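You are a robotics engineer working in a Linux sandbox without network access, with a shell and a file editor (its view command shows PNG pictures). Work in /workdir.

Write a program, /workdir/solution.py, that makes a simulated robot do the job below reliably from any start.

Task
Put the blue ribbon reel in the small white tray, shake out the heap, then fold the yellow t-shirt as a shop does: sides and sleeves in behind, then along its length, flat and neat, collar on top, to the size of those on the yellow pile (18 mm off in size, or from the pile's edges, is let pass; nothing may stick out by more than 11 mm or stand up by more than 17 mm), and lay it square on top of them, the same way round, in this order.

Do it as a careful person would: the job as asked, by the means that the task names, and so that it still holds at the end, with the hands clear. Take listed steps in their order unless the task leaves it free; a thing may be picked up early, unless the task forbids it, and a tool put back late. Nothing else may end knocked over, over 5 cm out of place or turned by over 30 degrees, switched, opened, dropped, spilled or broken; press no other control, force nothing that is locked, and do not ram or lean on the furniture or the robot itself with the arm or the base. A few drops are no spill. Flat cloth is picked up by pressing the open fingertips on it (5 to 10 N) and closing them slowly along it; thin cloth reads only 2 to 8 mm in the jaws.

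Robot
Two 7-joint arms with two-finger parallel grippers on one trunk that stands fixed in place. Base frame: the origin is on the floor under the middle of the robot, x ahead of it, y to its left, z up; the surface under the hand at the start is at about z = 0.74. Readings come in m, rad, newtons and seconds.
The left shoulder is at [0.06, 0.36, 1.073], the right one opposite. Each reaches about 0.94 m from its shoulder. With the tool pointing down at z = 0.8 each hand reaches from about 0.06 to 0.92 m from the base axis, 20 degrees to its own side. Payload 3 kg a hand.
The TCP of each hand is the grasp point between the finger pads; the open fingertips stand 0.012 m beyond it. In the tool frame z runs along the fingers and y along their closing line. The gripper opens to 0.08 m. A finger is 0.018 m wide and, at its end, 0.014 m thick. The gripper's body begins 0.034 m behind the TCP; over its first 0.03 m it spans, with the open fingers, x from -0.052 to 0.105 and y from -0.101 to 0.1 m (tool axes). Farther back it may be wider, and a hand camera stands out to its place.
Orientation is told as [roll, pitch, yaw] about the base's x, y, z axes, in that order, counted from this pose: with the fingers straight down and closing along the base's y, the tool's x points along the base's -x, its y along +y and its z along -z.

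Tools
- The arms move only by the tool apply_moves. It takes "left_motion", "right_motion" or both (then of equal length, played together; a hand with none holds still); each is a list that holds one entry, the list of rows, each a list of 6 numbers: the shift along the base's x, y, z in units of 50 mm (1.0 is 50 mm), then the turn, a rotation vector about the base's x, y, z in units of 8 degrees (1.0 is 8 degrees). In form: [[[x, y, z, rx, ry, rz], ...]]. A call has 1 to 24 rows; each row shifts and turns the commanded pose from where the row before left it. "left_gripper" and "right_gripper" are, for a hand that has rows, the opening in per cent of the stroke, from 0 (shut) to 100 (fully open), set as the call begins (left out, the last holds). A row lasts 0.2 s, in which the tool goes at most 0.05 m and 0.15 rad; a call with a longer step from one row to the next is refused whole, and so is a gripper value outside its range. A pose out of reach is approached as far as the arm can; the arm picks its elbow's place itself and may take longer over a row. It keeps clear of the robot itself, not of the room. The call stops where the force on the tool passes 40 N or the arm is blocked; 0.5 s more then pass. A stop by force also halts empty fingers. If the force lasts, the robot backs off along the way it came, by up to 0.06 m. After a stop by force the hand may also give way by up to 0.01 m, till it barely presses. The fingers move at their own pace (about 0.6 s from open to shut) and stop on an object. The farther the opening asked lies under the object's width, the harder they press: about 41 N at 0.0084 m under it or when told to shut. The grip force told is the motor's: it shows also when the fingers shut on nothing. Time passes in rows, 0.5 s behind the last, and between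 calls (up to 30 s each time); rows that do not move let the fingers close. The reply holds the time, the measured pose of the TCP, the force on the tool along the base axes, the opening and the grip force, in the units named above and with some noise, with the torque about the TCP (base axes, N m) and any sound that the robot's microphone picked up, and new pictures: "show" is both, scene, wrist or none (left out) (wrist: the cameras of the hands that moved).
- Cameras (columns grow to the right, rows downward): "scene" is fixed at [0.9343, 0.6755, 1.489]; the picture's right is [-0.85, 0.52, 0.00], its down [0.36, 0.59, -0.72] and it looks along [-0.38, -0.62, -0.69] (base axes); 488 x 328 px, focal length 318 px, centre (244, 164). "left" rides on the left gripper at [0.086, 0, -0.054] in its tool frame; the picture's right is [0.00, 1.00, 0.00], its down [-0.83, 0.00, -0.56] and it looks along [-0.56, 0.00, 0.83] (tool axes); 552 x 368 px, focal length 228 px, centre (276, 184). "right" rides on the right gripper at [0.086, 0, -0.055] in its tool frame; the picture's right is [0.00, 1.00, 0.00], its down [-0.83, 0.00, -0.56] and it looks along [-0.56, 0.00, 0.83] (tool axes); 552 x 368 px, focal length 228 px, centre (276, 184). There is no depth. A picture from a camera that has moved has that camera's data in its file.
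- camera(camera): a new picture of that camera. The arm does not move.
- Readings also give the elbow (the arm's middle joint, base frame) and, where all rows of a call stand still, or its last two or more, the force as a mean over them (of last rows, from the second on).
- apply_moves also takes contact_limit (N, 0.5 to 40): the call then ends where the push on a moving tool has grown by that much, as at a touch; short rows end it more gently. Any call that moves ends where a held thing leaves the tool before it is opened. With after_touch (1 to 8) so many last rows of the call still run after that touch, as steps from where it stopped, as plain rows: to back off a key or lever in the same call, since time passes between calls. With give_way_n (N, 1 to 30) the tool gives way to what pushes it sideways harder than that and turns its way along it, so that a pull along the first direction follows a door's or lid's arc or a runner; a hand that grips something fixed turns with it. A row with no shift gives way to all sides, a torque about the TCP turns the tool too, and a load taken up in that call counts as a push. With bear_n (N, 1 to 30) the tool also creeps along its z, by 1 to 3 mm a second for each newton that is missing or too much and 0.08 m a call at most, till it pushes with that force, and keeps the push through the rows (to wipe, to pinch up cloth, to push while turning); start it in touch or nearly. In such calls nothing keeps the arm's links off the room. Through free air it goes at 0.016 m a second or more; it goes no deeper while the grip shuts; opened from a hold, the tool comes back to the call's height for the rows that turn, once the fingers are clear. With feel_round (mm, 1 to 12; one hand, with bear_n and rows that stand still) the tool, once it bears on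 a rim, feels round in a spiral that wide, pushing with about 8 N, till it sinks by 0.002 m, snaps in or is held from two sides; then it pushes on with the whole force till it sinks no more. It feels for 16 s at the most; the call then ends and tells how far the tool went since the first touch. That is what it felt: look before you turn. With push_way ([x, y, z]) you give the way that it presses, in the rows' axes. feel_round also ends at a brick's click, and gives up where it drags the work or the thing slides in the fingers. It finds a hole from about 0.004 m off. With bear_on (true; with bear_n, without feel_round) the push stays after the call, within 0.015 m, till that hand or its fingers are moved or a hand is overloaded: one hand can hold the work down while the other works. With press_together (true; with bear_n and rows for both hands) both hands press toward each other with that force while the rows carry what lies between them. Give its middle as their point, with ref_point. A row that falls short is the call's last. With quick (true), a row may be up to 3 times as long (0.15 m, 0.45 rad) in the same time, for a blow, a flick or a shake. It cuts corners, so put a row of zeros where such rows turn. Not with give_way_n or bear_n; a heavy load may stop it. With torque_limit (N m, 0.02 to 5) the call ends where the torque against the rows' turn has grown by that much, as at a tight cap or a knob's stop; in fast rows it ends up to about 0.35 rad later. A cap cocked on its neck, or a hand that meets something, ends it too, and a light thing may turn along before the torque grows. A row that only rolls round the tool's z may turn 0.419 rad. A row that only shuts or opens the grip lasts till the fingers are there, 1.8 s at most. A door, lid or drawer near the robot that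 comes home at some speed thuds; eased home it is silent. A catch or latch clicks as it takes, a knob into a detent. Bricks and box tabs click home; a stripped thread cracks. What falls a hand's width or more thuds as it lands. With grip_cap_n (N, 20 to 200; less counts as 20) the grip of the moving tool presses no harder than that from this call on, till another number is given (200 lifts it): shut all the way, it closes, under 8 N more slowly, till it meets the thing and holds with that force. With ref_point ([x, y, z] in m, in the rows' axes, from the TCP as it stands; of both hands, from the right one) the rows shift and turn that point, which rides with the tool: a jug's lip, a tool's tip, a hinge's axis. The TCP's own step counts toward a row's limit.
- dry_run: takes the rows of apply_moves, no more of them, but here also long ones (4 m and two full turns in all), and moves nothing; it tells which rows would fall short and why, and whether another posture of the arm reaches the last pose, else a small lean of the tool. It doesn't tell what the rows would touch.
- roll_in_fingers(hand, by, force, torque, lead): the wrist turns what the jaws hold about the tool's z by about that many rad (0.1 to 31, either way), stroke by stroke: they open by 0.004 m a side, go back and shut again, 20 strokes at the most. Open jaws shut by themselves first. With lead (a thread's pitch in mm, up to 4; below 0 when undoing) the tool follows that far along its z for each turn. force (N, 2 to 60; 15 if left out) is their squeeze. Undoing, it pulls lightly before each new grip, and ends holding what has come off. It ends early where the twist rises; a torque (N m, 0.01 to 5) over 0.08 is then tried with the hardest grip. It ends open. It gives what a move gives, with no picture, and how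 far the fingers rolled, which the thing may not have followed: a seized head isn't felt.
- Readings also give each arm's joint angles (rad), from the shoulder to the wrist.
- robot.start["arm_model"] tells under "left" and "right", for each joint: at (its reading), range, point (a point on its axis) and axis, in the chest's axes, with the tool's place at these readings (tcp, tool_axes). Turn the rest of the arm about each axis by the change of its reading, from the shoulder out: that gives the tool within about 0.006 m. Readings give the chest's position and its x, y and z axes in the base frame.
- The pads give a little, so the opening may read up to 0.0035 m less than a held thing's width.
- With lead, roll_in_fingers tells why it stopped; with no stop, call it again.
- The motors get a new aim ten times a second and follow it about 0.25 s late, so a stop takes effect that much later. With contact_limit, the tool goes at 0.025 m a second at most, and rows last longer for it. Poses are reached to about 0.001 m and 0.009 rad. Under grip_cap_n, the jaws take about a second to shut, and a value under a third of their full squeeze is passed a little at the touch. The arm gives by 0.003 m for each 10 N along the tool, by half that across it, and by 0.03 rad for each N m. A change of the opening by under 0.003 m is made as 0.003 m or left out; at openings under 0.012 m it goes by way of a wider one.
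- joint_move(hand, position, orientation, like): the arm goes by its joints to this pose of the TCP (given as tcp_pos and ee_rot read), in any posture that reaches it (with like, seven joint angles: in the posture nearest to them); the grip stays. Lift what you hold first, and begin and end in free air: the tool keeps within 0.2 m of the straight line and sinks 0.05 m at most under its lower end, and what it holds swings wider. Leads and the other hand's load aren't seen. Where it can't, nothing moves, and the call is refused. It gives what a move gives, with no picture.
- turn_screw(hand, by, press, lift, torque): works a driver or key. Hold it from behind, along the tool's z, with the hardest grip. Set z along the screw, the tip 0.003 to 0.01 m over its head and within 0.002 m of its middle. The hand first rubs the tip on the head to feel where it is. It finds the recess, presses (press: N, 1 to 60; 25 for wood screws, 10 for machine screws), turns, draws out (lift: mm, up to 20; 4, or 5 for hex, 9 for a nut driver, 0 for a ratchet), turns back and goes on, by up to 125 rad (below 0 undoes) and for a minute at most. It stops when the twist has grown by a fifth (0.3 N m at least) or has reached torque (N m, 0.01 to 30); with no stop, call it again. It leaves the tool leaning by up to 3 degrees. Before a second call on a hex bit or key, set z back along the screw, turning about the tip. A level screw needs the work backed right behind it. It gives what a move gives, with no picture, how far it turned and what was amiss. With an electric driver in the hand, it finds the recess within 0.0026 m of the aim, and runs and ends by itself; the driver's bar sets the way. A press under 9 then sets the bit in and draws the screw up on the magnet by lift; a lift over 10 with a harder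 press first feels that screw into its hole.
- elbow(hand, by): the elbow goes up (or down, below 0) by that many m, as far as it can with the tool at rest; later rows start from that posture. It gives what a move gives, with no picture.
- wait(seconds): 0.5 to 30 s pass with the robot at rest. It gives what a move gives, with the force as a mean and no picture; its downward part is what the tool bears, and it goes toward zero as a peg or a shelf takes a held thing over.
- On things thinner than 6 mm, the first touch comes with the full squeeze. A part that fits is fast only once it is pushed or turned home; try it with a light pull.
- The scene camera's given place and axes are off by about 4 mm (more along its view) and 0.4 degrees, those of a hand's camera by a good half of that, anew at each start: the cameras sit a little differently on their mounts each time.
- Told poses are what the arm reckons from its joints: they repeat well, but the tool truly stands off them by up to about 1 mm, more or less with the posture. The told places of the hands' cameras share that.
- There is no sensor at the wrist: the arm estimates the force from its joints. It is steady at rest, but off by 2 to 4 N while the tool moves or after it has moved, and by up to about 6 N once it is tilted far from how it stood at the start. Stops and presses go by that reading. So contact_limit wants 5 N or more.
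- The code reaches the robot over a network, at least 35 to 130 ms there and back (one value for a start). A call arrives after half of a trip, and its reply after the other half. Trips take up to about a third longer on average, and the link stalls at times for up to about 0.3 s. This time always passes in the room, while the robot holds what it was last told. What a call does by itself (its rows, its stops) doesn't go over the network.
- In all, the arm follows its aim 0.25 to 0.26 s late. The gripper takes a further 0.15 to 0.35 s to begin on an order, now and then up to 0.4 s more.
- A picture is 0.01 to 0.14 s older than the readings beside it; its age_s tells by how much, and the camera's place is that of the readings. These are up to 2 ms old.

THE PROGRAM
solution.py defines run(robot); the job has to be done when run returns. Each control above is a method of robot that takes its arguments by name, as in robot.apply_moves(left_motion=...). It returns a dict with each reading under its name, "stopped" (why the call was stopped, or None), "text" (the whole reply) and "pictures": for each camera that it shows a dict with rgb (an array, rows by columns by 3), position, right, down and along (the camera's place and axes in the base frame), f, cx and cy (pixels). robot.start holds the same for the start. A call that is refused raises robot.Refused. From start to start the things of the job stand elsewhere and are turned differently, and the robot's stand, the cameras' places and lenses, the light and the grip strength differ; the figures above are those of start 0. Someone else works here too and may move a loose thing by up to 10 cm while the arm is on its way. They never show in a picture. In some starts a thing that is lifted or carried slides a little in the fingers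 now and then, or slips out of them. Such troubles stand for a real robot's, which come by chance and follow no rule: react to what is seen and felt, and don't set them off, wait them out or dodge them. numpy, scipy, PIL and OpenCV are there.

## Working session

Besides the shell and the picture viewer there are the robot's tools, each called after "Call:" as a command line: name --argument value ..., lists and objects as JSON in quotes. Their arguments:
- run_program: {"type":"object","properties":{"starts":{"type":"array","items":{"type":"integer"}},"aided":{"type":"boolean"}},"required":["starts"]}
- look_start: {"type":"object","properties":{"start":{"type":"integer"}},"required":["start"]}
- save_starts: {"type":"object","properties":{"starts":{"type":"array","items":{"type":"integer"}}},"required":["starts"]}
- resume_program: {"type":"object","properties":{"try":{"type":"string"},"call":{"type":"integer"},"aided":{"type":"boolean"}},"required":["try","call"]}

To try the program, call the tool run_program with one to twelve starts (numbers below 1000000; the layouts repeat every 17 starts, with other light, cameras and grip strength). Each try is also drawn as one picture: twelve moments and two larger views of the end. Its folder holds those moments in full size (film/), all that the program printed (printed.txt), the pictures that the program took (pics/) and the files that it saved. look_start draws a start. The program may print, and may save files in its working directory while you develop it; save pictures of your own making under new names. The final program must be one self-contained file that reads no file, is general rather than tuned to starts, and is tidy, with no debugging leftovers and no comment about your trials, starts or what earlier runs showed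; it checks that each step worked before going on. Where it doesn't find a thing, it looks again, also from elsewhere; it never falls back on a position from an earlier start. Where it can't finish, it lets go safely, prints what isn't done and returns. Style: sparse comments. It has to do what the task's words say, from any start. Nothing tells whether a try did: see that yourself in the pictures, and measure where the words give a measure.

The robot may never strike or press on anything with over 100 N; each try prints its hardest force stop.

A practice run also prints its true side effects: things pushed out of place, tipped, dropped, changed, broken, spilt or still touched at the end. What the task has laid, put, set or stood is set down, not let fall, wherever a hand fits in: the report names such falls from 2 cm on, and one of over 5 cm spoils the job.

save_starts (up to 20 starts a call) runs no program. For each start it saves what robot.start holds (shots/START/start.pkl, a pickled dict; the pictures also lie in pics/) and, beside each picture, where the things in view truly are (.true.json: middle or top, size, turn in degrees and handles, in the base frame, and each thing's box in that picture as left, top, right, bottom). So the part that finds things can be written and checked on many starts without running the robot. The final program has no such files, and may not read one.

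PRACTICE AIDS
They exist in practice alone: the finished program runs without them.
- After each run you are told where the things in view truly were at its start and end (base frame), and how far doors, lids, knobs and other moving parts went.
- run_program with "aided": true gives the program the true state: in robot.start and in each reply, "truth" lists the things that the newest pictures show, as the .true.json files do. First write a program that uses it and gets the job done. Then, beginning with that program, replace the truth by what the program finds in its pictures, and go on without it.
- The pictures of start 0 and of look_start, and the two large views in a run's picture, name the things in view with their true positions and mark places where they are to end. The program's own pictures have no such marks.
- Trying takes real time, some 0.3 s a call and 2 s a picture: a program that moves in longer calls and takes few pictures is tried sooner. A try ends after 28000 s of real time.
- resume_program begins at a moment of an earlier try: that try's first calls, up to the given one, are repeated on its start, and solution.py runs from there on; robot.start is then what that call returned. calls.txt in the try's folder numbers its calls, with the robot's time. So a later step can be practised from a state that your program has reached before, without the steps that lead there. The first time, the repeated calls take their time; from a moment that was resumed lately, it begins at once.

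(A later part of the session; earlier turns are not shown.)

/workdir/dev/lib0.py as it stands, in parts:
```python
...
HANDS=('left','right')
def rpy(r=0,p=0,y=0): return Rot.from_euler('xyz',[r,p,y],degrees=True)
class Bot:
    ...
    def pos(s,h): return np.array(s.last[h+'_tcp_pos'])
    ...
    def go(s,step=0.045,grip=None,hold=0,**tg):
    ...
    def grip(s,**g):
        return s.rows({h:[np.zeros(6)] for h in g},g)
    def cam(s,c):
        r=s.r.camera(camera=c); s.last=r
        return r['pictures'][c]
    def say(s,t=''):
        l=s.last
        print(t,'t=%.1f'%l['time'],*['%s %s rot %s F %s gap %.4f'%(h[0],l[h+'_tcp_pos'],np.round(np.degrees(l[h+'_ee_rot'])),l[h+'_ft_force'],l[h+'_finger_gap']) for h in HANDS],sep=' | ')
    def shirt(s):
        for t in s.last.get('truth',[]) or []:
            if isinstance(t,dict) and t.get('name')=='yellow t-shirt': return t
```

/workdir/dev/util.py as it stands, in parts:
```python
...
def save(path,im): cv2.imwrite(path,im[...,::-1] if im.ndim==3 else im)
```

Call:
run_program --starts '[0]' --aided true

```text
start 0: the program crashed; ended at 2 s after 3 calls; force stops 0; side effects: none; picture: runs/002_start0/film.png
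truly, at the start (base frame, m): blue ribbon reel middle [0.455, 0.069, 0.8], turned -93.0 degrees; small white tray top [0.671, -0.472, 0.744], turned -53.0 degrees; yellow t-shirt middle [0.749, 0.419, 0.775], its own corners (two of the hem, then the upper outer ends) [[0.81, 0.44, 0.741], [0.756, 0.396, 0.741], [0.645, 0.437, 0.742], [0.727, 0.46, 0.741]], the middle of its top edge [0.734, 0.441, 0.817], 17% lying open; folded yellow t-shirt middle [0.521, 0.065, 0.779], turned -93.0 degrees; folded yellow t-shirt middle [0.527, 0.064, 0.758], turned -94.0 degrees; grey pile mat middle [0.525, 0.065, 0.744], turned -93.0 degrees; small white tray middle [0.671, -0.472, 0.75], turned -53.0 degrees
truly, at the end (base frame, m): blue ribbon reel middle [0.455, 0.069, 0.8], turned -93.0 degrees; small white tray top [0.671, -0.472, 0.744], turned -53.0 degrees; yellow t-shirt middle [0.749, 0.419, 0.775], its own corners (two of the hem, then the upper outer ends) [[0.81, 0.44, 0.741], [0.756, 0.396, 0.741], [0.645, 0.437, 0.742], [0.727, 0.46, 0.741]], the middle of its top edge [0.734, 0.441, 0.817], 17% lying open
yaw": -93.0, "tilt": 0, "foot_top_z": [0.74, 0.748]}, {"name": "small white tray", "centre": [0.671, -0.472, 0.75], "size": [0.12, 0.12, 0.02], "yaw": -53.0, "tilt": 0, "foot_top_z": [0.74, 0.76]}]
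look | t=1.9 | l [0.5507, 0.2996, 1.2492] rot [ 0. 25.  0.] F [0.4, 1.0, -1.2] gap 0.0800 | r [0.5504, -0.3005, 1.2488] rot [ 0. 25.  0.] F [1.4, 0.1, 0.5] gap 0.0800
time: 1.9
left_tcp_pos: [0.5507, 0.2996, 1.2492]
left_ee_rot: [0.0, 0.431, 0.003]
left_ft_force: [0.4, 1.0, -1.2]
left_torque: [-0.11, 0.31, 0.34]
left_finger_gap: 0.08
left_finger_force: 0.2
left_joint angles: [0.054, 0.119, 0.051, 1.414, 0.045, 2.037, 0.12]
left_elbow: [0.179, 0.3488, 1.377]
right_tcp_pos: [0.5504, -0.3005, 1.2488]
right_ee_rot: [0.0, 0.438, 0.0]
right_ft_force: [1.4, 0.1, 0.5]
right_torque: [0.04, -0.09, -0.08]
right_finger_gap: 0.08
right_finger_force: 0.2
right_joint angles: [0.129, 0.122, -0.033, 1.412, 0.051, 2.044, 0.11]
right_elbow: [0.1801, -0.3468, 1.3772]
left joints allow a turn about the tool's z of: [3.665, -1.92]
right joints allow a turn about the tool's z of: [1.92, -3.665]
chest position: [0.0005, 0.0001, 1.0728]
chest axes: [[1.0, -0.0001, -0.0002], [0.0001, 1.0, 0.0001], [0.0002, -0.0001, 1.0]]
2.1303529739379883
[{"name": "blue ribbon reel", "centre": [0.455, 0.069, 0.8], "size": [0.05, 0.05, 0.022], "yaw": -93.0, "tilt": 0, "foot_top_z": [0.789, 0.811]}, {"name": "small white tray", "top": [0.671, -0.472, 0.744], "size": [0.11, 0.11], "yaw": -53.0}, {"name": "yellow t-shirt", "centre": [0.749, 0.419, 0.775], "corners": [[0.626, 0.41, 0.745], [0.712, 0.307, 0.743], [0.836, 0.456, 0.8], [0.756, 0.516, 0.772]], "top_z": 0.843, "own_corners": [[0.81, 0.44, 0.741], [0.756, 0.396, 0.741], [0.645, 0.437, 0.742], [0.727, 0.46, 0.741]], "lies_open": 0.17, "neck": [0.734, 0.441, 0.817]}]
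Traceback (most recent call last):
  File "solution.py", line 51, in run
    b.go(left=([0.74,0.42,0.9],rpy()))
    ~~~~^^^^^^^^^^^^^^^^^^^^^^^^^^^^^^
  File "solution.py", line 27, in go
    dp=np.zeros(3) if p is None else np.array(p)-s.pos(h)
                                                 ~~~~~^^^
  File "solution.py", line 8, in pos
    def pos(s,h): return np.array(s.last[h+'_tcp_pos'])
                                  ~~~~~~^^^^^^^^^^^^^^
KeyError: 'left_tcp_pos'
```

```bash
cd /workdir; ls -R runs | head -40; head -c 600 runs/002_start0/printed.txt; cat runs/002_start0/calls.txt
sed -i "s/r=s.r.camera(camera=c); s.last=r/r=s.r.camera(camera=c); s.last={**s.last,**r}/" dev/lib0.py solution.py
```

```text
runs:
002_start0

runs/002_start0:
calls.txt
film
film.png
pics
printed.txt
solution.py

runs/002_start0/film:
00_0s.png
01_0s.png
02_0s.png
03_0s.png
04_0s.png
05_0s.png
06_2s.png
07_2s.png
08_2s.png
09_2s.png
10_2s.png
11_2s.png

runs/002_start0/pics:
000_left.json
000_left.png
000_right.json
000_right.png
000_scene.json
000_scene.png
002_left.json
002_left.png
003_right.json
003_right.png
/workdir/runs/002_start0 ['.link', 'solution.py', 'printed.txt', 'pics'] True
[{"name": "blue ribbon reel", "centre": [0.455, 0.069, 0.8], "size": [0.05, 0.05, 0.022], "yaw": -93.0, "tilt": 0, "foot_top_z": [0.789, 0.811]}, {"name": "small white tray", "top": [0.671, -0.472, 0.744], "size": [0.11, 0.11], "yaw": -53.0}, {"name": "yellow t-shirt", "centre": [0.749, 0.419, 0.775], "corners": [[0.626, 0.41, 0.745], [0.712, 0.307, 0.743], [0.836, 0.456, 0.8], [0.756, 0.516, 0.772]], "top_z": 0.843, "own_corners": [[0.81, 0.44, 0.741], [0.756, 0.396, 0.741], [0.645, 0.437, 0.742], [0.727, 0.46, 0.741 1.9 s apply_moves
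2 2.1 s camera
3 2.2 s camera
```

Call:
run_program --starts '[0]' --aided true

```text
start 0: the program ran to its end; ended at 14 s after 10 calls; force stops 0; side effects: class tee is still touched; picture: runs/003_start0/film.png
truly, at the start (base frame, m): blue ribbon reel middle [0.455, 0.069, 0.8], turned -93.0 degrees; small white tray top [0.671, -0.472, 0.744], turned -53.0 degrees; yellow t-shirt middle [0.749, 0.419, 0.775], its own corners (two of the hem, then the upper outer ends) [[0.81, 0.44, 0.741], [0.756, 0.396, 0.741], [0.645, 0.437, 0.742], [0.727, 0.46, 0.741]], the middle of its top edge [0.734, 0.441, 0.817], 17% lying open; folded yellow t-shirt middle [0.521, 0.065, 0.779], turned -93.0 degrees; folded yellow t-shirt middle [0.527, 0.064, 0.758], turned -94.0 degrees; grey pile mat middle [0.525, 0.065, 0.744], turned -93.0 degrees; small white tray middle [0.671, -0.472, 0.75], turned -53.0 degrees
truly, at the end (base frame, m): blue ribbon reel middle [0.455, 0.069, 0.8], turned -93.0 degrees; small white tray top [0.671, -0.472, 0.744], turned -53.0 degrees; yellow t-shirt middle [0.746, 0.407, 1.106], its own corners (two of the hem, then the upper outer ends) [[0.779, 0.437, 0.925], [0.772, 0.392, 0.991], [0.676, 0.419, 1.056], [0.728, 0.428, 1.057]], the middle of its top edge [0.719, 0.418, 1.161], 11% lying open
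-0.01, -0.12, -0.08]
right_finger_gap: 0.08
right_finger_force: 0.2
right_joint angles: [0.129, 0.12, -0.033, 1.408, 0.052, 2.049, 0.11]
right_elbow: [0.1791, -0.3468, 1.3772]
left joints allow a turn about the tool's z of: [3.665, -1.92]
right joints allow a turn about the tool's z of: [1.92, -3.665]
chest position: [0.0002, 0.0002, 1.0728]
chest axes: [[1.0, 0.0, 0.0], [0.0, 1.0, 0.0], [0.0, 0.0, 1.0]]
2.121460437774658
[{"name": "blue ribbon reel", "centre": [0.455, 0.069, 0.8], "size": [0.05, 0.05, 0.022], "yaw": -93.0, "tilt": 0, "foot_top_z": [0.789, 0.811]}, {"name": "small white tray", "top": [0.671, -0.472, 0.744], "size": [0.11, 0.11], "yaw": -53.0}, {"name": "yellow t-shirt", "centre": [0.749, 0.419, 0.775], "corners": [[0.626, 0.41, 0.745], [0.712, 0.307, 0.743], [0.836, 0.456, 0.8], [0.756, 0.516, 0.772]], "top_z": 0.843, "own_corners": [[0.81, 0.44, 0.741], [0.756, 0.396, 0.741], [0.645, 0.437, 0.742], [0.727, 0.46, 0.741]], "lies_open": 0.17, "neck": [0.734, 0.441, 0.817]}]
down | t=6.7 | l [0.7401, 0.4203, 0.7903] rot [ 0. -0.  0.] F [0.7, 0.4, 1.1] gap 0.0800 | r [0.5494, -0.2996, 1.2503] rot [ 0. 25.  0.] F [1.9, 0.5, 0.9] gap 0.0800
shut | t=9.8 | l [0.7401, 0.4206, 0.7904] rot [-0. -0.  0.] F [-0.2, 1.1, 1.1] gap 0.0102 | r [0.5492, -0.2997, 1.2504] rot [ 0. 25.  0.] F [1.7, 0.2, 0.8] gap 0.0800
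STOP stopped in row 11 (left hand): the arm was blocked; the commanded pose is now the measured one
up | t=12.4 | l [0.7376, 0.4208, 1.1671] rot [-0.  0.  0.] F [0.5, 0.5, -0.8] gap 0.0102 | r [0.5498, -0.3001, 1.2491] rot [ 0. 25.  0.] F [1.6, 0.3, 1.5] gap 0.0800
STOP stopped in row 2 (left hand): the arm was blocked (hand on something outside); the commanded pose is now the measured one
mid | t=13.3 | l [0.7314, 0.4148, 1.1698] rot [-1.  1.  1.] F [0.0, 0.6, -0.8] gap 0.0102 | r [0.5445, -0.3072, 1.2446] rot [ 2. 25. -0.] F [1.4, -4.2, 0.6] gap 0.0800
[{"name": "blue ribbon reel", "centre": [0.455, 0.069, 0.8], "size": [0.05, 0.05, 0.022], "yaw": -93.0, "tilt": 0, "foot_top_z": [0.789, 0.811]}, {"name": "small white tray", "top": [0.671, -0.472, 0.744], "size": [0.11, 0.11], "yaw": -53.0}, {"name": "yellow t-shirt", "centre": [0.746, 0.407, 1.106], "corners": [[0.652, 0.364, 1.086], [0.806, 0.351, 1.101], [0.821, 0.462, 1.154], [0.672, 0.442, 1.102]], "top_z": 1.203, "own_corners": [[0.778, 0.437, 0.925], [0.771, 0.392, 0.991], [0.676, 0.419, 1.056], [0.728, 0.428, 1.057]], "lies_open": 0.11, "neck": [0.719, 0.418, 1.161]}]
52.82699418067932
```

View /workdir/runs/003_start0/film.png

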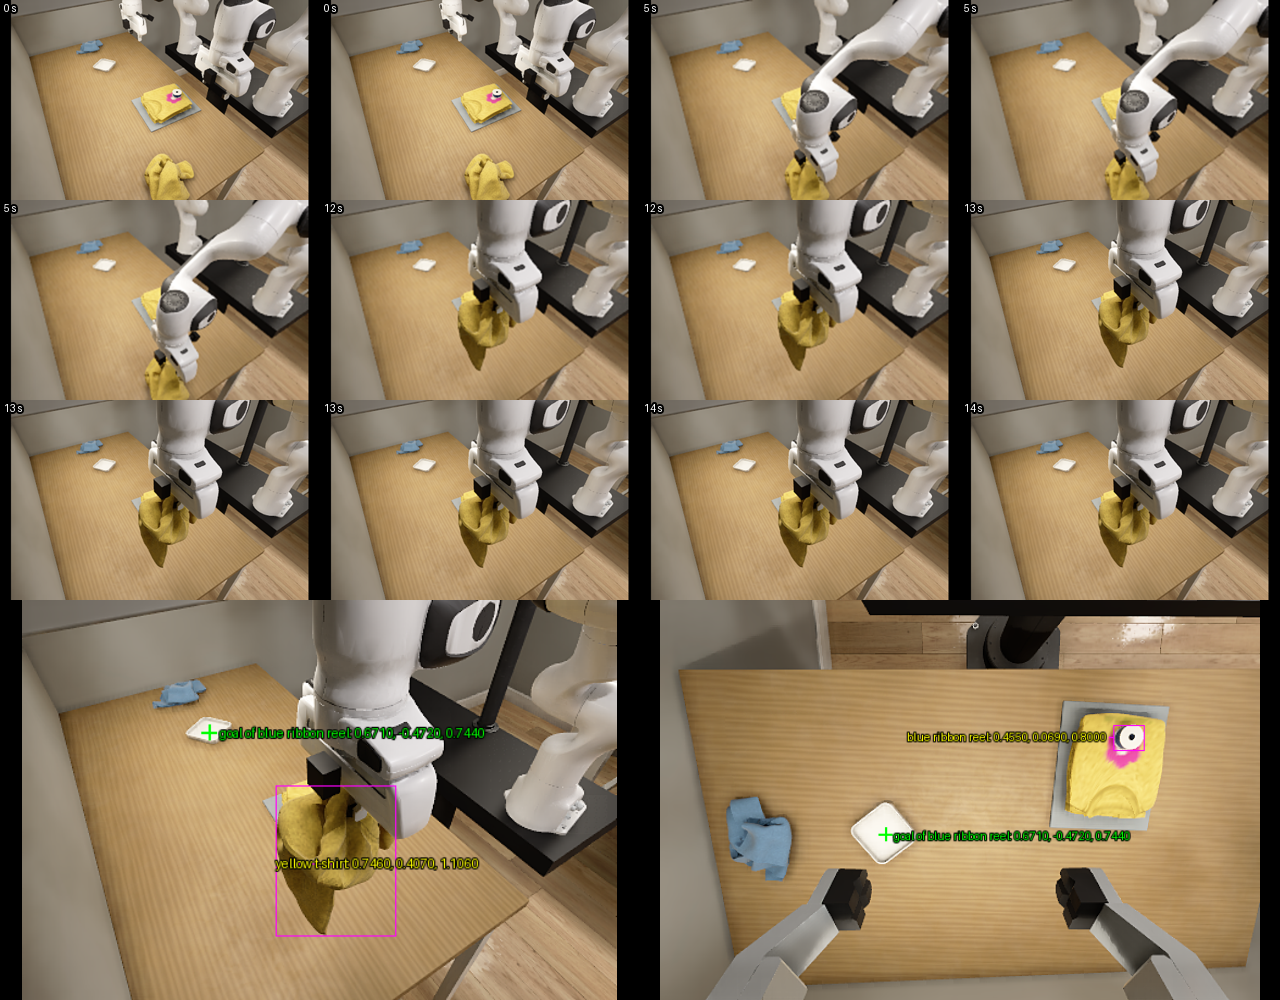

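```bash
cd /workdir; python3 -c "
import sys; sys.path.insert(0,'dev')
from util import *
rows=[]
for s in [14,13,11,16]:
    d=pickle.load(open(f'shots/{s}/start.pkl','rb'))
    rows.append(cv2.resize(d['pictures']['scene']['rgb'],None,fx=1.5,fy=1.5,interpolation=cv2.INTER_CUBIC))
save('/tmp/a.png',np.vstack([np.hstack(rows[i:i+2]) for i in (0,2)]))
"
```

```text
(no output)
```

View /tmp/a.png

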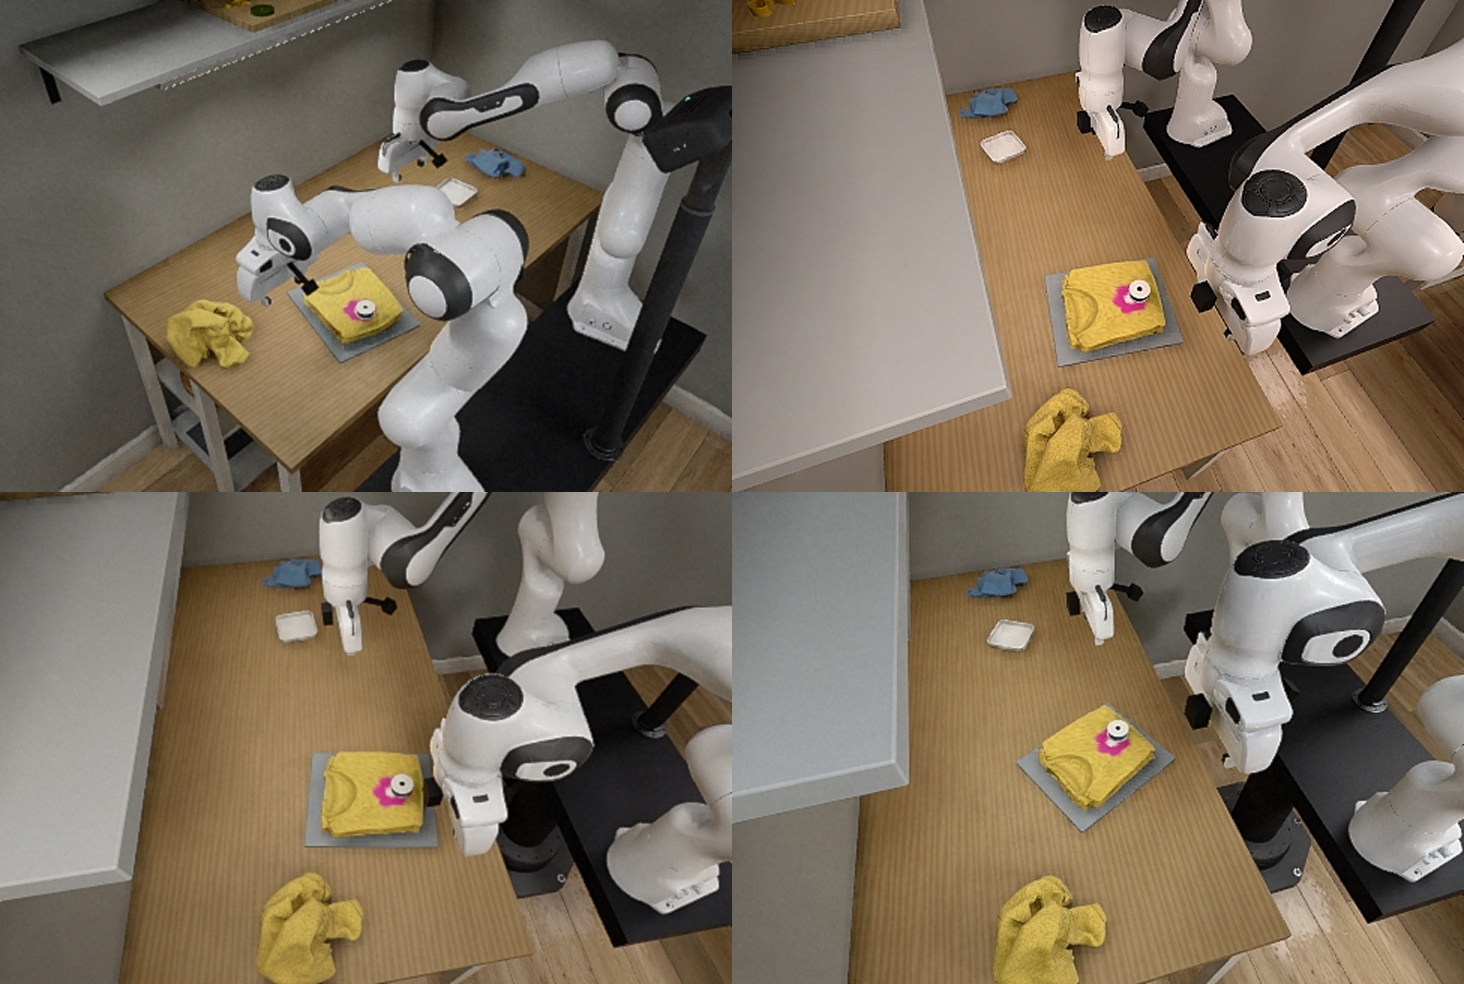

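```bash
cd /workdir; which gcc g++ cc clang; cat dev/lib0.py > solution.py; cat >> solution.py <<'EOF'
def tr(b,t=''):
    s=b.shirt(); print(t,s and {k:s[k] for k in ('centre','own_corners','neck','lies_open')}, 'real %.0f'%(time.time()-T0)); return s
def run(robot):
    global T0
    b=Bot(robot); T0=time.time()
    s=tr(b); c=np.array(s['neck'])
    mat=[t for t in robot.start['truth'] if t['name']=='grey pile mat'][0]['centre']
    b.go(left=([c[0],c[1],0.9],rpy()))
    b.go(left=([c[0],c[1],c[2]-0.005],rpy())); b.say('down')
    b.grip(left=0); b.say('shut')
    b.go(left=([c[0]-0.05,c[1],1.1],rpy())); b.say('up'); tr(b)
    W=np.array([mat[0]+0.03,mat[1]-0.28,1.35])
    b.go(left=([W[0],W[1]+0.2,1.3],rpy(-45,0,0)),right=([0.5,W[1]-0.4,1.15],rpy(0,0,60))); b.say('mid')
    b.go(left=(W,rpy(-60,0,0)),right=([W[0],W[1]-0.35,1.05],rpy(0,-50,90))); b.say('mid')
    b.cam('scene'); b.cam('right'); tr(b)
    z=np.zeros(6); u=np.array([0,0,0.1,0,0,0])
    b.rows({'left':[-u,z,u,z]*3},quick=True); b.say('shaken')
    b.cam('scene'); b.cam('right'); tr(b)
EOF
```

```text
which: no gcc in (/usr/local/sbin:/usr/local/bin:/usr/sbin:/usr/bin:/sbin:/bin)
which: no g++ in (/usr/local/sbin:/usr/local/bin:/usr/sbin:/usr/bin:/sbin:/bin)
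which: no cc in (/usr/local/sbin:/usr/local/bin:/usr/sbin:/usr/bin:/sbin:/bin)
which: no clang in (/usr/local/sbin:/usr/local/bin:/usr/sbin:/usr/bin:/sbin:/bin)
```

Call:
run_program --starts '[0,2,4,6]' --aided true

```text
start 0: the program ran to its end; ended at 16 s after 11 calls; force stops 0; side effects: class tee is still touched; picture: runs/004_start0/film.png
truly, at the start (base frame, m): blue ribbon reel middle [0.455, 0.069, 0.8], turned -93.0 degrees; small white tray top [0.671, -0.472, 0.744], turned -53.0 degrees; yellow t-shirt middle [0.749, 0.419, 0.775], its own corners (two of the hem, then the upper outer ends) [[0.81, 0.44, 0.741], [0.756, 0.396, 0.741], [0.645, 0.437, 0.742], [0.727, 0.46, 0.741]], the middle of its top edge [0.734, 0.441, 0.817], 17% lying open; folded yellow t-shirt middle [0.521, 0.065, 0.779], turned -93.0 degrees; folded yellow t-shirt middle [0.527, 0.064, 0.758], turned -94.0 degrees; grey pile mat middle [0.525, 0.065, 0.744], turned -93.0 degrees; small white tray middle [0.671, -0.472, 0.75], turned -53.0 degrees
truly, at the end (base frame, m): blue ribbon reel middle [0.455, 0.069, 0.8], turned -93.0 degrees; small white tray top [0.671, -0.472, 0.744], turned -53.0 degrees; yellow t-shirt middle [0.568, -0.233, 1.225], its own corners (two of the hem, then the upper outer ends) [[0.592, -0.243, 1.004], [0.538, -0.247, 1.104], [0.505, -0.219, 1.229], [0.538, -0.207, 1.085]], the middle of its top edge [0.547, -0.218, 1.346], 10% lying open; small white tray middle [0.671, -0.472, 0.75], turned -53.0 degrees; blue linen napkin middle [0.677, -0.759, 0.76], its own corners [[0.665, -0.762, 0.741], [0.605, -0.816, 0.741], [0.694, -0.792, 0.787], [0.793, -0.737, 0.741]], 16% lying open
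 {'centre': [0.749, 0.419, 0.775], 'own_corners': [[0.81, 0.44, 0.741], [0.756, 0.396, 0.741], [0.645, 0.437, 0.742], [0.727, 0.46, 0.741]], 'neck': [0.734, 0.441, 0.817], 'lies_open': 0.17} real 0
down | t=3.2 | l [0.734, 0.4406, 0.8116] rot [0. 0. 0.] F [0.6, 0.4, 0.8] gap 0.0800 | r [0.5506, -0.1903, 1.0523] rot [0. 0. 0.] F [0.5, 0.2, -0.4] gap 0.0800
shut | t=5.6 | l [0.7339, 0.4404, 0.8115] rot [ 0. -0.  0.] F [-0.2, -0.2, 0.1] gap 0.0084 | r [0.5504, -0.1903, 1.0523] rot [0. 0. 0.] F [0.4, 0.1, -0.2] gap 0.0800
up | t=7.7 | l [0.6829, 0.4411, 1.0999] rot [0. 0. 0.] F [-0.3, 1.0, -0.6] gap 0.0084 | r [0.5503, -0.1903, 1.0523] rot [0. 0. 0.] F [0.0, -0.3, 0.0] gap 0.0800
 {'centre': [0.7, 0.442, 0.976], 'own_corners': [[0.734, 0.413, 0.76], [0.713, 0.462, 0.847], [0.62, 0.453, 0.983], [0.694, 0.499, 0.843]], 'neck': [0.674, 0.443, 1.096], 'lies_open': 0.11} real 55
mid | t=10.7 | l [0.5552, -0.0145, 1.2996] rot [-45.   0.   0.] F [0.6, 2.4, -1.7] gap 0.0081 | r [0.4995, -0.6153, 1.1499] rot [ 0. -0. 60.] F [0.6, -0.4, -1.1] gap 0.0800
mid | t=12.9 | l [0.5556, -0.2153, 1.3507] rot [-60.  -0.   0.] F [-0.1, 2.4, -2.1] gap 0.0081 | r [0.5548, -0.5647, 1.0499] rot [  0. -50.  89.] F [0.1, 0.0, 0.1] gap 0.0800
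 {'centre': [0.567, -0.237, 1.227], 'own_corners': [[0.593, -0.248, 1.008], [0.547, -0.242, 1.103], [0.498, -0.229, 1.232], [0.532, -0.195, 1.088]], 'neck': [0.547, -0.219, 1.346], 'lies_open': 0.11} real 112
shaken | t=16.2 | l [0.5556, -0.2148, 1.3507] rot [-60.  -0.  -0.] F [-1.3, 1.0, -1.5] gap 0.0077 | r [0.5555, -0.5653, 1.0494] rot [  0. -50.  89.] F [0.0, -0.2, -0.3] gap 0.0800
 {'centre': [0.567, -0.233, 1.225], 'own_corners': [[0.592, -0.243, 1.004], [0.537, -0.247, 1.104], [0.504, -0.218, 1.23], [0.538, -0.207, 1.085]], 'neck': [0.547, -0.218, 1.346], 'lies_open': 0.1} real 142

start 2: the program ran to its end; ended at 15 s after 11 calls; force stops 0; side effects: class tee is still touched; picture: runs/004_start2/film.png
truly, at the start (base frame, m): blue ribbon reel middle [0.41, 0.139, 0.8], turned -88.0 degrees; small white tray top [0.651, -0.435, 0.744], turned -114.0 degrees; yellow t-shirt middle [0.602, 0.465, 0.775], its own corners (two of the hem, then the upper outer ends) [[0.661, 0.49, 0.741], [0.611, 0.443, 0.741], [0.497, 0.475, 0.742], [0.577, 0.504, 0.741]], the middle of its top edge [0.586, 0.486, 0.817], 17% lying open; folded yellow t-shirt middle [0.476, 0.141, 0.779], turned -87.0 degrees; folded yellow t-shirt middle [0.485, 0.145, 0.758], turned -89.0 degrees; grey pile mat middle [0.48, 0.142, 0.744], turned -88.0 degrees
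truly, at the end (base frame, m): blue ribbon reel middle [0.41, 0.139, 0.8], turned -88.0 degrees; yellow t-shirt middle [0.515, -0.152, 1.18], its own corners (two of the hem, then the upper outer ends) [[0.53, -0.134, 0.905], [0.474, -0.177, 0.999], [0.458, -0.144, 1.229], [0.484, -0.15, 1.093]], the middle of its top edge [0.5, -0.135, 1.348], 8% lying open; small white tray middle [0.651, -0.435, 0.75], turned -114.0 degrees; blue linen napkin middle [0.627, -0.71, 0.76], its own corners [[0.615, -0.712, 0.741], [0.555, -0.766, 0.741], [0.644, -0.742, 0.787], [0.743, -0.687, 0.741]], 16% lying open
 {'centre': [0.602, 0.465, 0.775], 'own_corners': [[0.661, 0.49, 0.741], [0.611, 0.443, 0.741], [0.497, 0.475, 0.742], [0.577, 0.504, 0.741]], 'neck': [0.586, 0.486, 0.817], 'lies_open': 0.17} real 0
down | t=2.3 | l [0.5865, 0.4857, 0.8118] rot [ 0. -0.  0.] F [1.4, 0.3, 0.5] gap 0.0800 | r [0.6247, -0.1016, 1.0553] rot [ 0. -0.  0.] F [-0.8, -0.3, -0.1] gap 0.0800
shut | t=4.7 | l [0.5863, 0.4856, 0.8115] rot [-0. -0.  0.] F [1.2, 1.0, 0.1] gap 0.0084 | r [0.6251, -0.1014, 1.0552] rot [0. 0. 0.] F [-1.2, 0.2, -0.6] gap 0.0800
up | t=6.8 | l [0.536, 0.4862, 1.0994] rot [ 0.  0. -0.] F [1.9, 0.2, -1.0] gap 0.0084 | r [0.6249, -0.1013, 1.0552] rot [0. 0. 0.] F [-1.2, 0.4, -0.4] gap 0.0800
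 {'centre': [0.548, 0.492, 0.966], 'own_corners': [[0.572, 0.444, 0.741], [0.572, 0.503, 0.836], [0.477, 0.52, 0.986], [0.514, 0.539, 0.852]], 'neck': [0.525, 0.489, 1.102], 'lies_open': 0.11} real 46
mid | t=9.8 | l [0.5093, 0.0613, 1.3001] rot [-45.   0.   0.] F [2.3, 0.6, 0.5] gap 0.0081 | r [0.4995, -0.5389, 1.1496] rot [ 0.  0. 60.] F [-1.5, 0.1, 0.7] gap 0.0800
mid | t=12.0 | l [0.5106, -0.1369, 1.3495] rot [-61.  -0.   0.] F [1.9, 0.2, 0.0] gap 0.0081 | r [0.5107, -0.4865, 1.0503] rot [ -0. -50.  90.] F [-1.9, 1.4, -0.4] gap 0.0800
 {'centre': [0.517, -0.159, 1.18], 'own_corners': [[0.544, -0.163, 0.905], [0.473, -0.184, 0.999], [0.459, -0.143, 1.229], [0.487, -0.157, 1.093]], 'neck': [0.5, -0.135, 1.348], 'lies_open': 0.08} real 100
shaken | t=15.3 | l [0.5104, -0.1368, 1.3499] rot [-61.   0.   0.] F [1.5, -0.4, 1.0] gap 0.0078 | r [0.5098, -0.4869, 1.0508] rot [ -0. -50.  90.] F [-2.2, 1.0, 1.3] gap 0.0800
 {'centre': [0.515, -0.152, 1.18], 'own_corners': [[0.53, -0.134, 0.905], [0.474, -0.177, 0.999], [0.459, -0.144, 1.229], [0.484, -0.15, 1.093]], 'neck': [0.5, -0.135, 1.348], 'lies_open': 0.08} real 124

start 4: the program ran to its end; ended at 18 s after 11 calls; force stops 0; side effects: class tee is still touched; picture: runs/004_start4/film.png
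truly, at the start (base frame, m): blue ribbon reel middle [0.458, 0.072, 0.8], turned -78.0 degrees; small white tray top [0.685, -0.465, 0.744], turned -69.0 degrees; yellow t-shirt middle [0.758, 0.426, 0.775], its own corners (two of the hem, then the upper outer ends) [[0.817, 0.453, 0.741], [0.768, 0.404, 0.741], [0.654, 0.433, 0.742], [0.732, 0.464, 0.741]], the middle of its top edge [0.742, 0.447, 0.817], 17% lying open; folded yellow t-shirt middle [0.523, 0.085, 0.779], turned -77.0 degrees; folded yellow t-shirt middle [0.531, 0.095, 0.758], turned -79.0 degrees; grey pile mat middle [0.526, 0.087, 0.744], turned -78.0 degrees
truly, at the end (base frame, m): blue ribbon reel middle [0.458, 0.072, 0.8], turned -78.0 degrees; small white tray top [0.685, -0.465, 0.744], turned -69.0 degrees; yellow t-shirt middle [0.563, -0.207, 1.176], its own corners (two of the hem, then the upper outer ends) [[0.608, -0.188, 0.907], [0.519, -0.214, 0.995], [0.503, -0.196, 1.227], [0.531, -0.181, 1.091]], the middle of its top edge [0.543, -0.194, 1.347], 8% lying open; small white tray middle [0.685, -0.465, 0.75], turned -69.0 degrees; blue linen napkin middle [0.677, -0.76, 0.76], its own corners [[0.664, -0.762, 0.741], [0.605, -0.816, 0.741], [0.694, -0.792, 0.787], [0.793, -0.737, 0.741]], 16% lying open
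 {'centre': [0.758, 0.426, 0.775], 'own_corners': [[0.817, 0.453, 0.741], [0.768, 0.404, 0.741], [0.654, 0.433, 0.742], [0.732, 0.464, 0.741]], 'neck': [0.742, 0.447, 0.817], 'lies_open': 0.17} real 0
down | t=3.0 | l [0.7417, 0.4473, 0.8119] rot [0. 0. 0.] F [0.2, 0.7, -0.4] gap 0.0801 | r [0.6119, -0.148, 1.0672] rot [0. 0. 0.] F [0.9, -0.4, -0.5] gap 0.0801
shut | t=5.5 | l [0.7416, 0.4475, 0.8121] rot [0. 0. 0.] F [0.1, 0.5, 0.0] gap 0.0084 | r [0.6117, -0.148, 1.0672] rot [0. 0. 0.] F [0.8, -0.6, -0.4] gap 0.0801
up | t=7.7 | l [0.6923, 0.446, 1.1002] rot [0. 0. 0.] F [-0.7, 0.1, -0.2] gap 0.0084 | r [0.6115, -0.148, 1.0672] rot [0. 0. 0.] F [1.5, -0.2, -0.7] gap 0.0801
 {'centre': [0.709, 0.451, 0.933], 'own_corners': [[0.821, 0.451, 0.742], [0.679, 0.473, 0.745], [0.632, 0.477, 0.982], [0.661, 0.494, 0.847]], 'neck': [0.679, 0.45, 1.101], 'lies_open': 0.13} real 49
mid | t=11.4 | l [0.556, 0.0082, 1.2993] rot [-45.   0.   0.] F [-2.2, 1.3, -2.4] gap 0.0079 | r [0.4994, -0.5938, 1.1498] rot [ 0.  0. 60.] F [4.0, -0.3, 1.1] gap 0.0801
mid | t=14.3 | l [0.5551, -0.1935, 1.3501] rot [-60.  -0.   0.] F [-2.4, 1.0, -0.9] gap 0.0079 | r [0.5572, -0.5419, 1.0494] rot [ -0. -50.  90.] F [3.3, 0.1, 1.6] gap 0.0801
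 {'centre': [0.559, -0.21, 1.177], 'own_corners': [[0.595, -0.193, 0.91], [0.512, -0.22, 0.997], [0.502, -0.196, 1.228], [0.523, -0.19, 1.093]], 'neck': [0.542, -0.193, 1.347], 'lies_open': 0.08} real 107
shaken | t=18.1 | l [0.555, -0.1943, 1.3498] rot [-60.  -0.  -0.] F [-1.7, 0.7, -1.2] gap 0.0079 | r [0.5568, -0.5419, 1.0495] rot [ -0. -50.  90.] F [3.9, 2.3, 2.9] gap 0.0801
 {'centre': [0.563, -0.207, 1.176], 'own_corners': [[0.608, -0.188, 0.907], [0.519, -0.214, 0.995], [0.503, -0.196, 1.227], [0.531, -0.181, 1.091]], 'neck': [0.543, -0.194, 1.347], 'lies_open': 0.08} real 137

start 6: the program ran to its end; ended at 19 s after 11 calls; force stops 0; side effects: class tee is still touched; picture: runs/004_start6/film.png
truly, at the start (base frame, m): blue ribbon reel middle [0.467, 0.222, 0.8], turned -90.0 degrees; small white tray top [0.715, -0.345, 0.744], turned -95.0 degrees; yellow t-shirt middle [0.745, 0.526, 0.775], its own corners (two of the hem, then the upper outer ends) [[0.803, 0.554, 0.741], [0.755, 0.504, 0.741], [0.64, 0.53, 0.742], [0.718, 0.563, 0.741]], the middle of its top edge [0.728, 0.546, 0.817], 17% lying open; folded yellow t-shirt middle [0.533, 0.222, 0.779], turned -89.0 degrees; small white tray middle [0.715, -0.345, 0.75], turned -95.0 degrees; folded yellow t-shirt middle [0.539, 0.224, 0.758], turned -90.0 degrees; grey pile mat middle [0.537, 0.222, 0.744], turned -90.0 degrees
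truly, at the end (base frame, m): blue ribbon reel middle [0.467, 0.222, 0.8], turned -90.0 degrees; small white tray top [0.715, -0.345, 0.744], turned -95.0 degrees; yellow t-shirt middle [0.574, -0.07, 1.175], its own corners (two of the hem, then the upper outer ends) [[0.615, -0.058, 0.906], [0.521, -0.081, 0.996], [0.512, -0.063, 1.228], [0.542, -0.051, 1.091]], the middle of its top edge [0.559, -0.055, 1.347], 8% lying open; small white tray middle [0.715, -0.345, 0.75], turned -95.0 degrees; blue linen napkin middle [0.677, -0.659, 0.76], its own corners [[0.665, -0.662, 0.741], [0.605, -0.716, 0.741], [0.694, -0.692, 0.787], [0.793, -0.637, 0.741]], 16% lying open
 {'centre': [0.745, 0.526, 0.775], 'own_corners': [[0.803, 0.554, 0.741], [0.755, 0.504, 0.741], [0.64, 0.53, 0.742], [0.718, 0.563, 0.741]], 'neck': [0.728, 0.546, 0.817], 'lies_open': 0.17} real 0
down | t=3.7 | l [0.7287, 0.5457, 0.8124] rot [0. 0. 0.] F [-0.2, 2.7, 1.6] gap 0.0800 | r [0.6582, -0.1064, 1.0342] rot [0. 0. 0.] F [-0.2, -0.4, -0.4] gap 0.0800
shut | t=8.0 | l [0.7282, 0.5456, 0.812] rot [-0.  0.  0.] F [-0.2, 2.1, 1.9] gap 0.0084 | r [0.6585, -0.1062, 1.034] rot [0. 0. 0.] F [-0.6, -0.3, -0.8] gap 0.0800
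up | t=9.9 | l [0.6776, 0.5468, 1.0992] rot [-0.  0. -0.] F [-0.7, 1.4, 0.0] gap 0.0084 | r [0.6588, -0.1061, 1.0338] rot [0. 0. 0.] F [-0.3, -0.3, -1.4] gap 0.0800
 {'centre': [0.693, 0.551, 0.932], 'own_corners': [[0.804, 0.555, 0.742], [0.648, 0.575, 0.744], [0.616, 0.585, 0.985], [0.651, 0.598, 0.845]], 'neck': [0.667, 0.55, 1.1], 'lies_open': 0.14} real 62
mid | t=12.7 | l [0.5665, 0.1414, 1.3013] rot [-45.   0.   0.] F [1.4, 1.4, 1.6] gap 0.0082 | r [0.4996, -0.4582, 1.1512] rot [-0. -0. 60.] F [-0.7, 0.0, 0.1] gap 0.0800
mid | t=15.6 | l [0.5676, -0.0579, 1.3504] rot [-60.  -0.   0.] F [1.7, 3.1, 0.1] gap 0.0080 | r [0.567, -0.409, 1.0501] rot [  0. -50.  90.] F [-1.4, -0.3, 0.2] gap 0.0800
 {'centre': [0.573, -0.075, 1.177], 'own_corners': [[0.612, -0.07, 0.909], [0.519, -0.091, 0.998], [0.514, -0.064, 1.229], [0.54, -0.06, 1.092]], 'neck': [0.559, -0.056, 1.347], 'lies_open': 0.08} real 112
shaken | t=18.9 | l [0.5673, -0.0571, 1.3503] rot [-60.  -0.   0.] F [-1.2, 2.9, -0.2] gap 0.0080 | r [0.5668, -0.4084, 1.0496] rot [  0. -50.  90.] F [-3.3, 0.3, -0.9] gap 0.0800
 {'centre': [0.574, -0.07, 1.175], 'own_corners': [[0.615, -0.057, 0.906], [0.521, -0.081, 0.997], [0.512, -0.063, 1.228], [0.541, -0.051, 1.091]], 'neck': [0.559, -0.055, 1.347], 'lies_open': 0.08} real 135
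```

View /workdir/runs/004_start4/film.png

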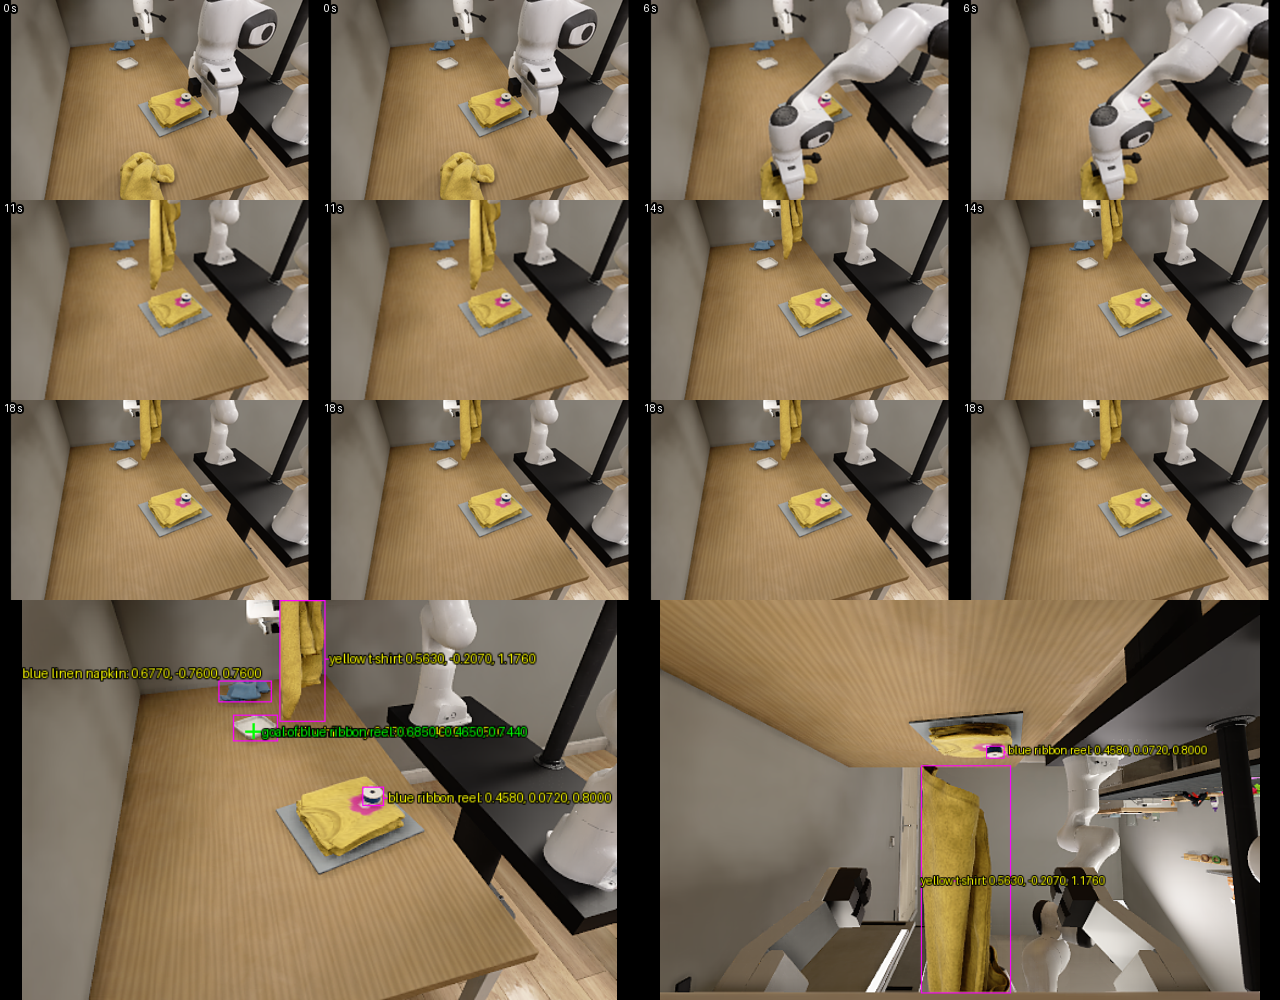

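```bash
cd /workdir; cat > dev/kin.py <<'EOF'
import numpy as np, pickle
from scipy.spatial.transform import Rotation as Rot
from scipy.optimize import least_squares
S=pickle.load(open('/workdir/shots/0/start.pkl','rb'))
R0=np.diag([-1.,1,-1])
def rod(a,t):
    K=np.array([[0,-a[2],a[1]],[a[2],0,-a[0]],[-a[1],a[0],0]]); return np.eye(3)+np.sin(t)*K+(1-np.cos(t))*K@K
class Arm:
    def __init__(s,h):
        m=S['arm_model'][h]; s.at=np.array(m['at']); s.lim=np.array(m['range']); s.p=np.array(m['point'])+[0,0,1.073]
        s.a=np.array(m['axis']); s.a/=np.linalg.norm(s.a,axis=1)[:,None]; s.tcp=np.array(m['tcp'])+[0,0,1.073]; s.R=np.array(m['tool_axes']).T
    def fk(s,q):
        R=np.eye(3);t=np.zeros(3);P=[];A=[]
        for i in range(7):
            P.append(R@s.p[i]+t);A.append(R@s.a[i])
            Q=rod(s.a[i],q[i]-s.at[i]); t=t+R@(s.p[i]-Q@s.p[i]); R=R@Q
        return R@s.tcp+t,R@s.R,np.array(P),np.array(A)
    def ik(s,p,R,q=None,it=150):
        q=s.at.copy() if q is None else q.copy(); Rt=R.as_matrix()@R0
        for k in range(it):
            x,Rc,P,A=s.fk(q); e=np.r_[p-x,0.3*Rot.from_matrix(Rt@Rc.T).as_rotvec()]
            if np.linalg.norm(e)<3e-4: break
            J=np.vstack([np.cross(A,x-P).T,0.3*A.T])
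            w=np.clip(np.minimum(q-s.lim[:,0],s.lim[:,1]-q)/0.3,0.02,1)
            g=J.T@e; w=np.where((g>0)==(q<s.lim.mean(1)),1,w)
            dq=w*(J.T@np.linalg.solve((J*w)@J.T+1e-3*np.eye(6),e)); dq*=min(1,0.2/np.abs(dq).max())
            q=np.clip(q+dq,s.lim[:,0]+0.03,s.lim[:,1]-0.03)
        return q,np.linalg.norm(e)
def rpy(r=0,p=0,y=0): return Rot.from_euler('xyz',[r,p,y],degrees=True)
def lean(az,t,yaw=0):
    a=np.radians(az); return Rot.from_rotvec(np.radians(t)*np.array([np.sin(a),-np.cos(a),0]))*rpy(0,0,yaw)
if __name__=='__main__':
    L=Arm('left')
    for z,t in [(0.752,0),(0.752,20),(0.752,35),(0.752,50),(1.0,0),(1.0,35),(1.3,0),(1.3,45),(1.4,60),(1.4,90)]:
        ok=[]
        for r in np.arange(0.2,1.05,0.02):
            q,e=L.ik(np.array([0.06+r,0.36,z]),lean(0,t))
            if e<1e-3: ok.append(r)
        print(z,t,min(ok),max(ok))
EOF
python3 dev/kin.py
```

```text
0.752 0 0.24 0.7799999999999998
0.752 20 0.3999999999999999 0.8399999999999996
0.752 35 0.5799999999999998 0.8799999999999997
0.752 50 0.7399999999999998 0.8799999999999997
1.0 0 0.27999999999999997 0.7799999999999998
1.0 35 0.3799999999999999 0.8999999999999997
1.3 0 0.2 0.6599999999999997
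1.3 45 0.2 0.8399999999999996
1.4 60 0.2 0.8399999999999996
1.4 90 0.24 0.8799999999999997
```

```bash
cd /workdir; cat >> dev/lib0.py <<'EOF'
SH={'left':np.array([0.06,0.36]),'right':np.array([0.06,-0.36])}
def other(h): return 'left' if h=='right' else 'right'
def lean(az,t,yaw=None):
    a=np.radians(az); return Rot.from_rotvec(np.radians(t)*np.array([np.sin(a),-np.cos(a),0]))*rpy(0,0,az if yaw is None else yaw)
def azim(h,p):
    d=np.array(p[:2])-SH[h]; return np.degrees(np.arctan2(d[1],d[0]))
def uvec(az): return np.array([np.cos(np.radians(az)),np.sin(np.radians(az)),0])
import builtins
_log=open('log.txt','a')
def print(*a,**k): builtins.print(*a,**k,file=_log,flush=True)
T0=time.time()
def tr(b,t=''):
    s=b.shirt(); print(t,s and {k:s[k] for k in ('own_corners','neck','lies_open')}, 'real %.0f'%(time.time()-T0)); return s
def startno(): return int(os.getcwd().split('start')[-1].split('_')[0])
EOF
cat dev/lib0.py > solution.py; cat >> solution.py <<'EOF'
Z=np.zeros(6)
def corners(b,h):
    b.cam(h); s=tr(b,'corners')
    if s is None: b.cam('scene'); s=tr(b)
    return np.array(s['own_corners'])
def take(b,h,idx,W,inset=0.025):
    az=azim(h,W); R=lean(az,70); u=uvec(az)
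    c=corners(b,h)[idx]
    b.go(**{h:(c-0.13*u+[0,0,inset+0.02],R)},grip={h:100})
    c=corners(b,h)[idx]
    b.go(**{h:(c+0.008*u+[0,0,inset],R)}); b.cam(h); b.grip(**{h:0}); b.say('took'); tr(b)
def spread(b,W,d,z,tilt=50):
    t={}
    for h,s in (('left',1),('right',-1)):
        p=np.array([W[0],W[1]+s*d/2,z]); t[h]=(p,lean(-s*60,tilt))
    b.go(**t); b.say('spread'); tr(b)
def hang(b,h,W,z):
    o=other(h); az=azim(o,W)
    b.grip(**{o:100})
    b.go(**{h:([W[0],W[1],z],lean(azim(h,W),55)),o:(np.array([W[0],W[1],1.0])-0.28*uvec(az),lean(az,60))}); b.say('hang'); tr(b)
def shake(b,hs,a=0.08):
    u=np.array([0,0,a,0,0,0]); b.rows({h:[-u,Z,u,Z]*2 for h in hs},quick=True); tr(b,'shaken')
def lay(b,W,d,L,near):
    def at(x,z,t): return {h:([x,W[1]+s*d/2,z],lean(azim(h,[x,W[1]+s*d/2]),t,-s*45)) for h,s in (('left',1),('right',-1))}
    b.go(**at(near+0.25,0.74+L+0.03,40)); b.say('lay0')
    b.go(**at(near+0.52,1.1,35)); b.say('lay1')
    b.go(**at(near+0.1,0.78,10)); b.say('lay2')
    b.grip(left=100,right=100)
    b.go(left=(b.pos('left')+[0,0,0.1],None),right=(b.pos('right')+[0,0,0.1],None))
    b.go(left=([near+0.25,W[1]+0.35,1.15],rpy(0,0,-20)),right=([near+0.3,W[1]-0.05,1.2],rpy(0,25,0)))
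    b.cam('right'); b.cam('left'); b.cam('scene'); tr(b,'laid')
def run(robot):
    b=Bot(robot); n=startno(); var={0:'A',6:'A',2:'B',8:'B',5:'C',13:'C'}[n]
    s=tr(b); c=np.array(s['neck'])
    mat=[t for t in robot.start['truth'] if t['name']=='grey pile mat'][0]['centre']; near=mat[0]-0.23
    W=np.array([near+0.25,mat[1]-0.3,1.42])
    b.go(left=([c[0],c[1],0.9],rpy()),right=(np.array([W[0],W[1],1.05])-0.2*uvec(azim('right',W))+[0,-0.1,0],lean(azim('right',W),40)))
    b.go(left=([c[0],c[1],c[2]-0.005],rpy()))
    b.grip(left=0)
    b.go(left=([W[0],c[1]-0.1,1.3],lean(-20,30)))
    b.go(left=(W,lean(azim('left',W),55))); b.say('up'); shake(b,['left'])
    C=corners(b,'right'); i=int(np.argmin(C[:2,2]))
    take(b,'right',i,W)
    spread(b,W,0.3,1.2)
    hang(b,'right',W,1.5); shake(b,['right'])
    C=corners(b,'left'); b.cam('scene')
    if var=='A':
        take(b,'left',1-i,W,0.0)
        spread(b,W,0.27,1.3); shake(b,HANDS); lay(b,W,0.27,0.46,near)
    else:
        j=2+int(np.argmin(C[2:,2]))
        take(b,'left',j,W)
        spread(b,W,0.5,1.25); shake(b,HANDS); b.cam('scene'); b.cam('left'); b.cam('right')
        if var=='B': lay(b,W,0.4,0.4,near)
        else:
            hang(b,'left',W,1.5); shake(b,['left']); b.cam('scene')
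            take(b,'right',5-j,W,0.0)
            spread(b,W,0.44,1.3); shake(b,HANDS); lay(b,W,0.44,0.46,near)
EOF
```

```text
(no output)
```

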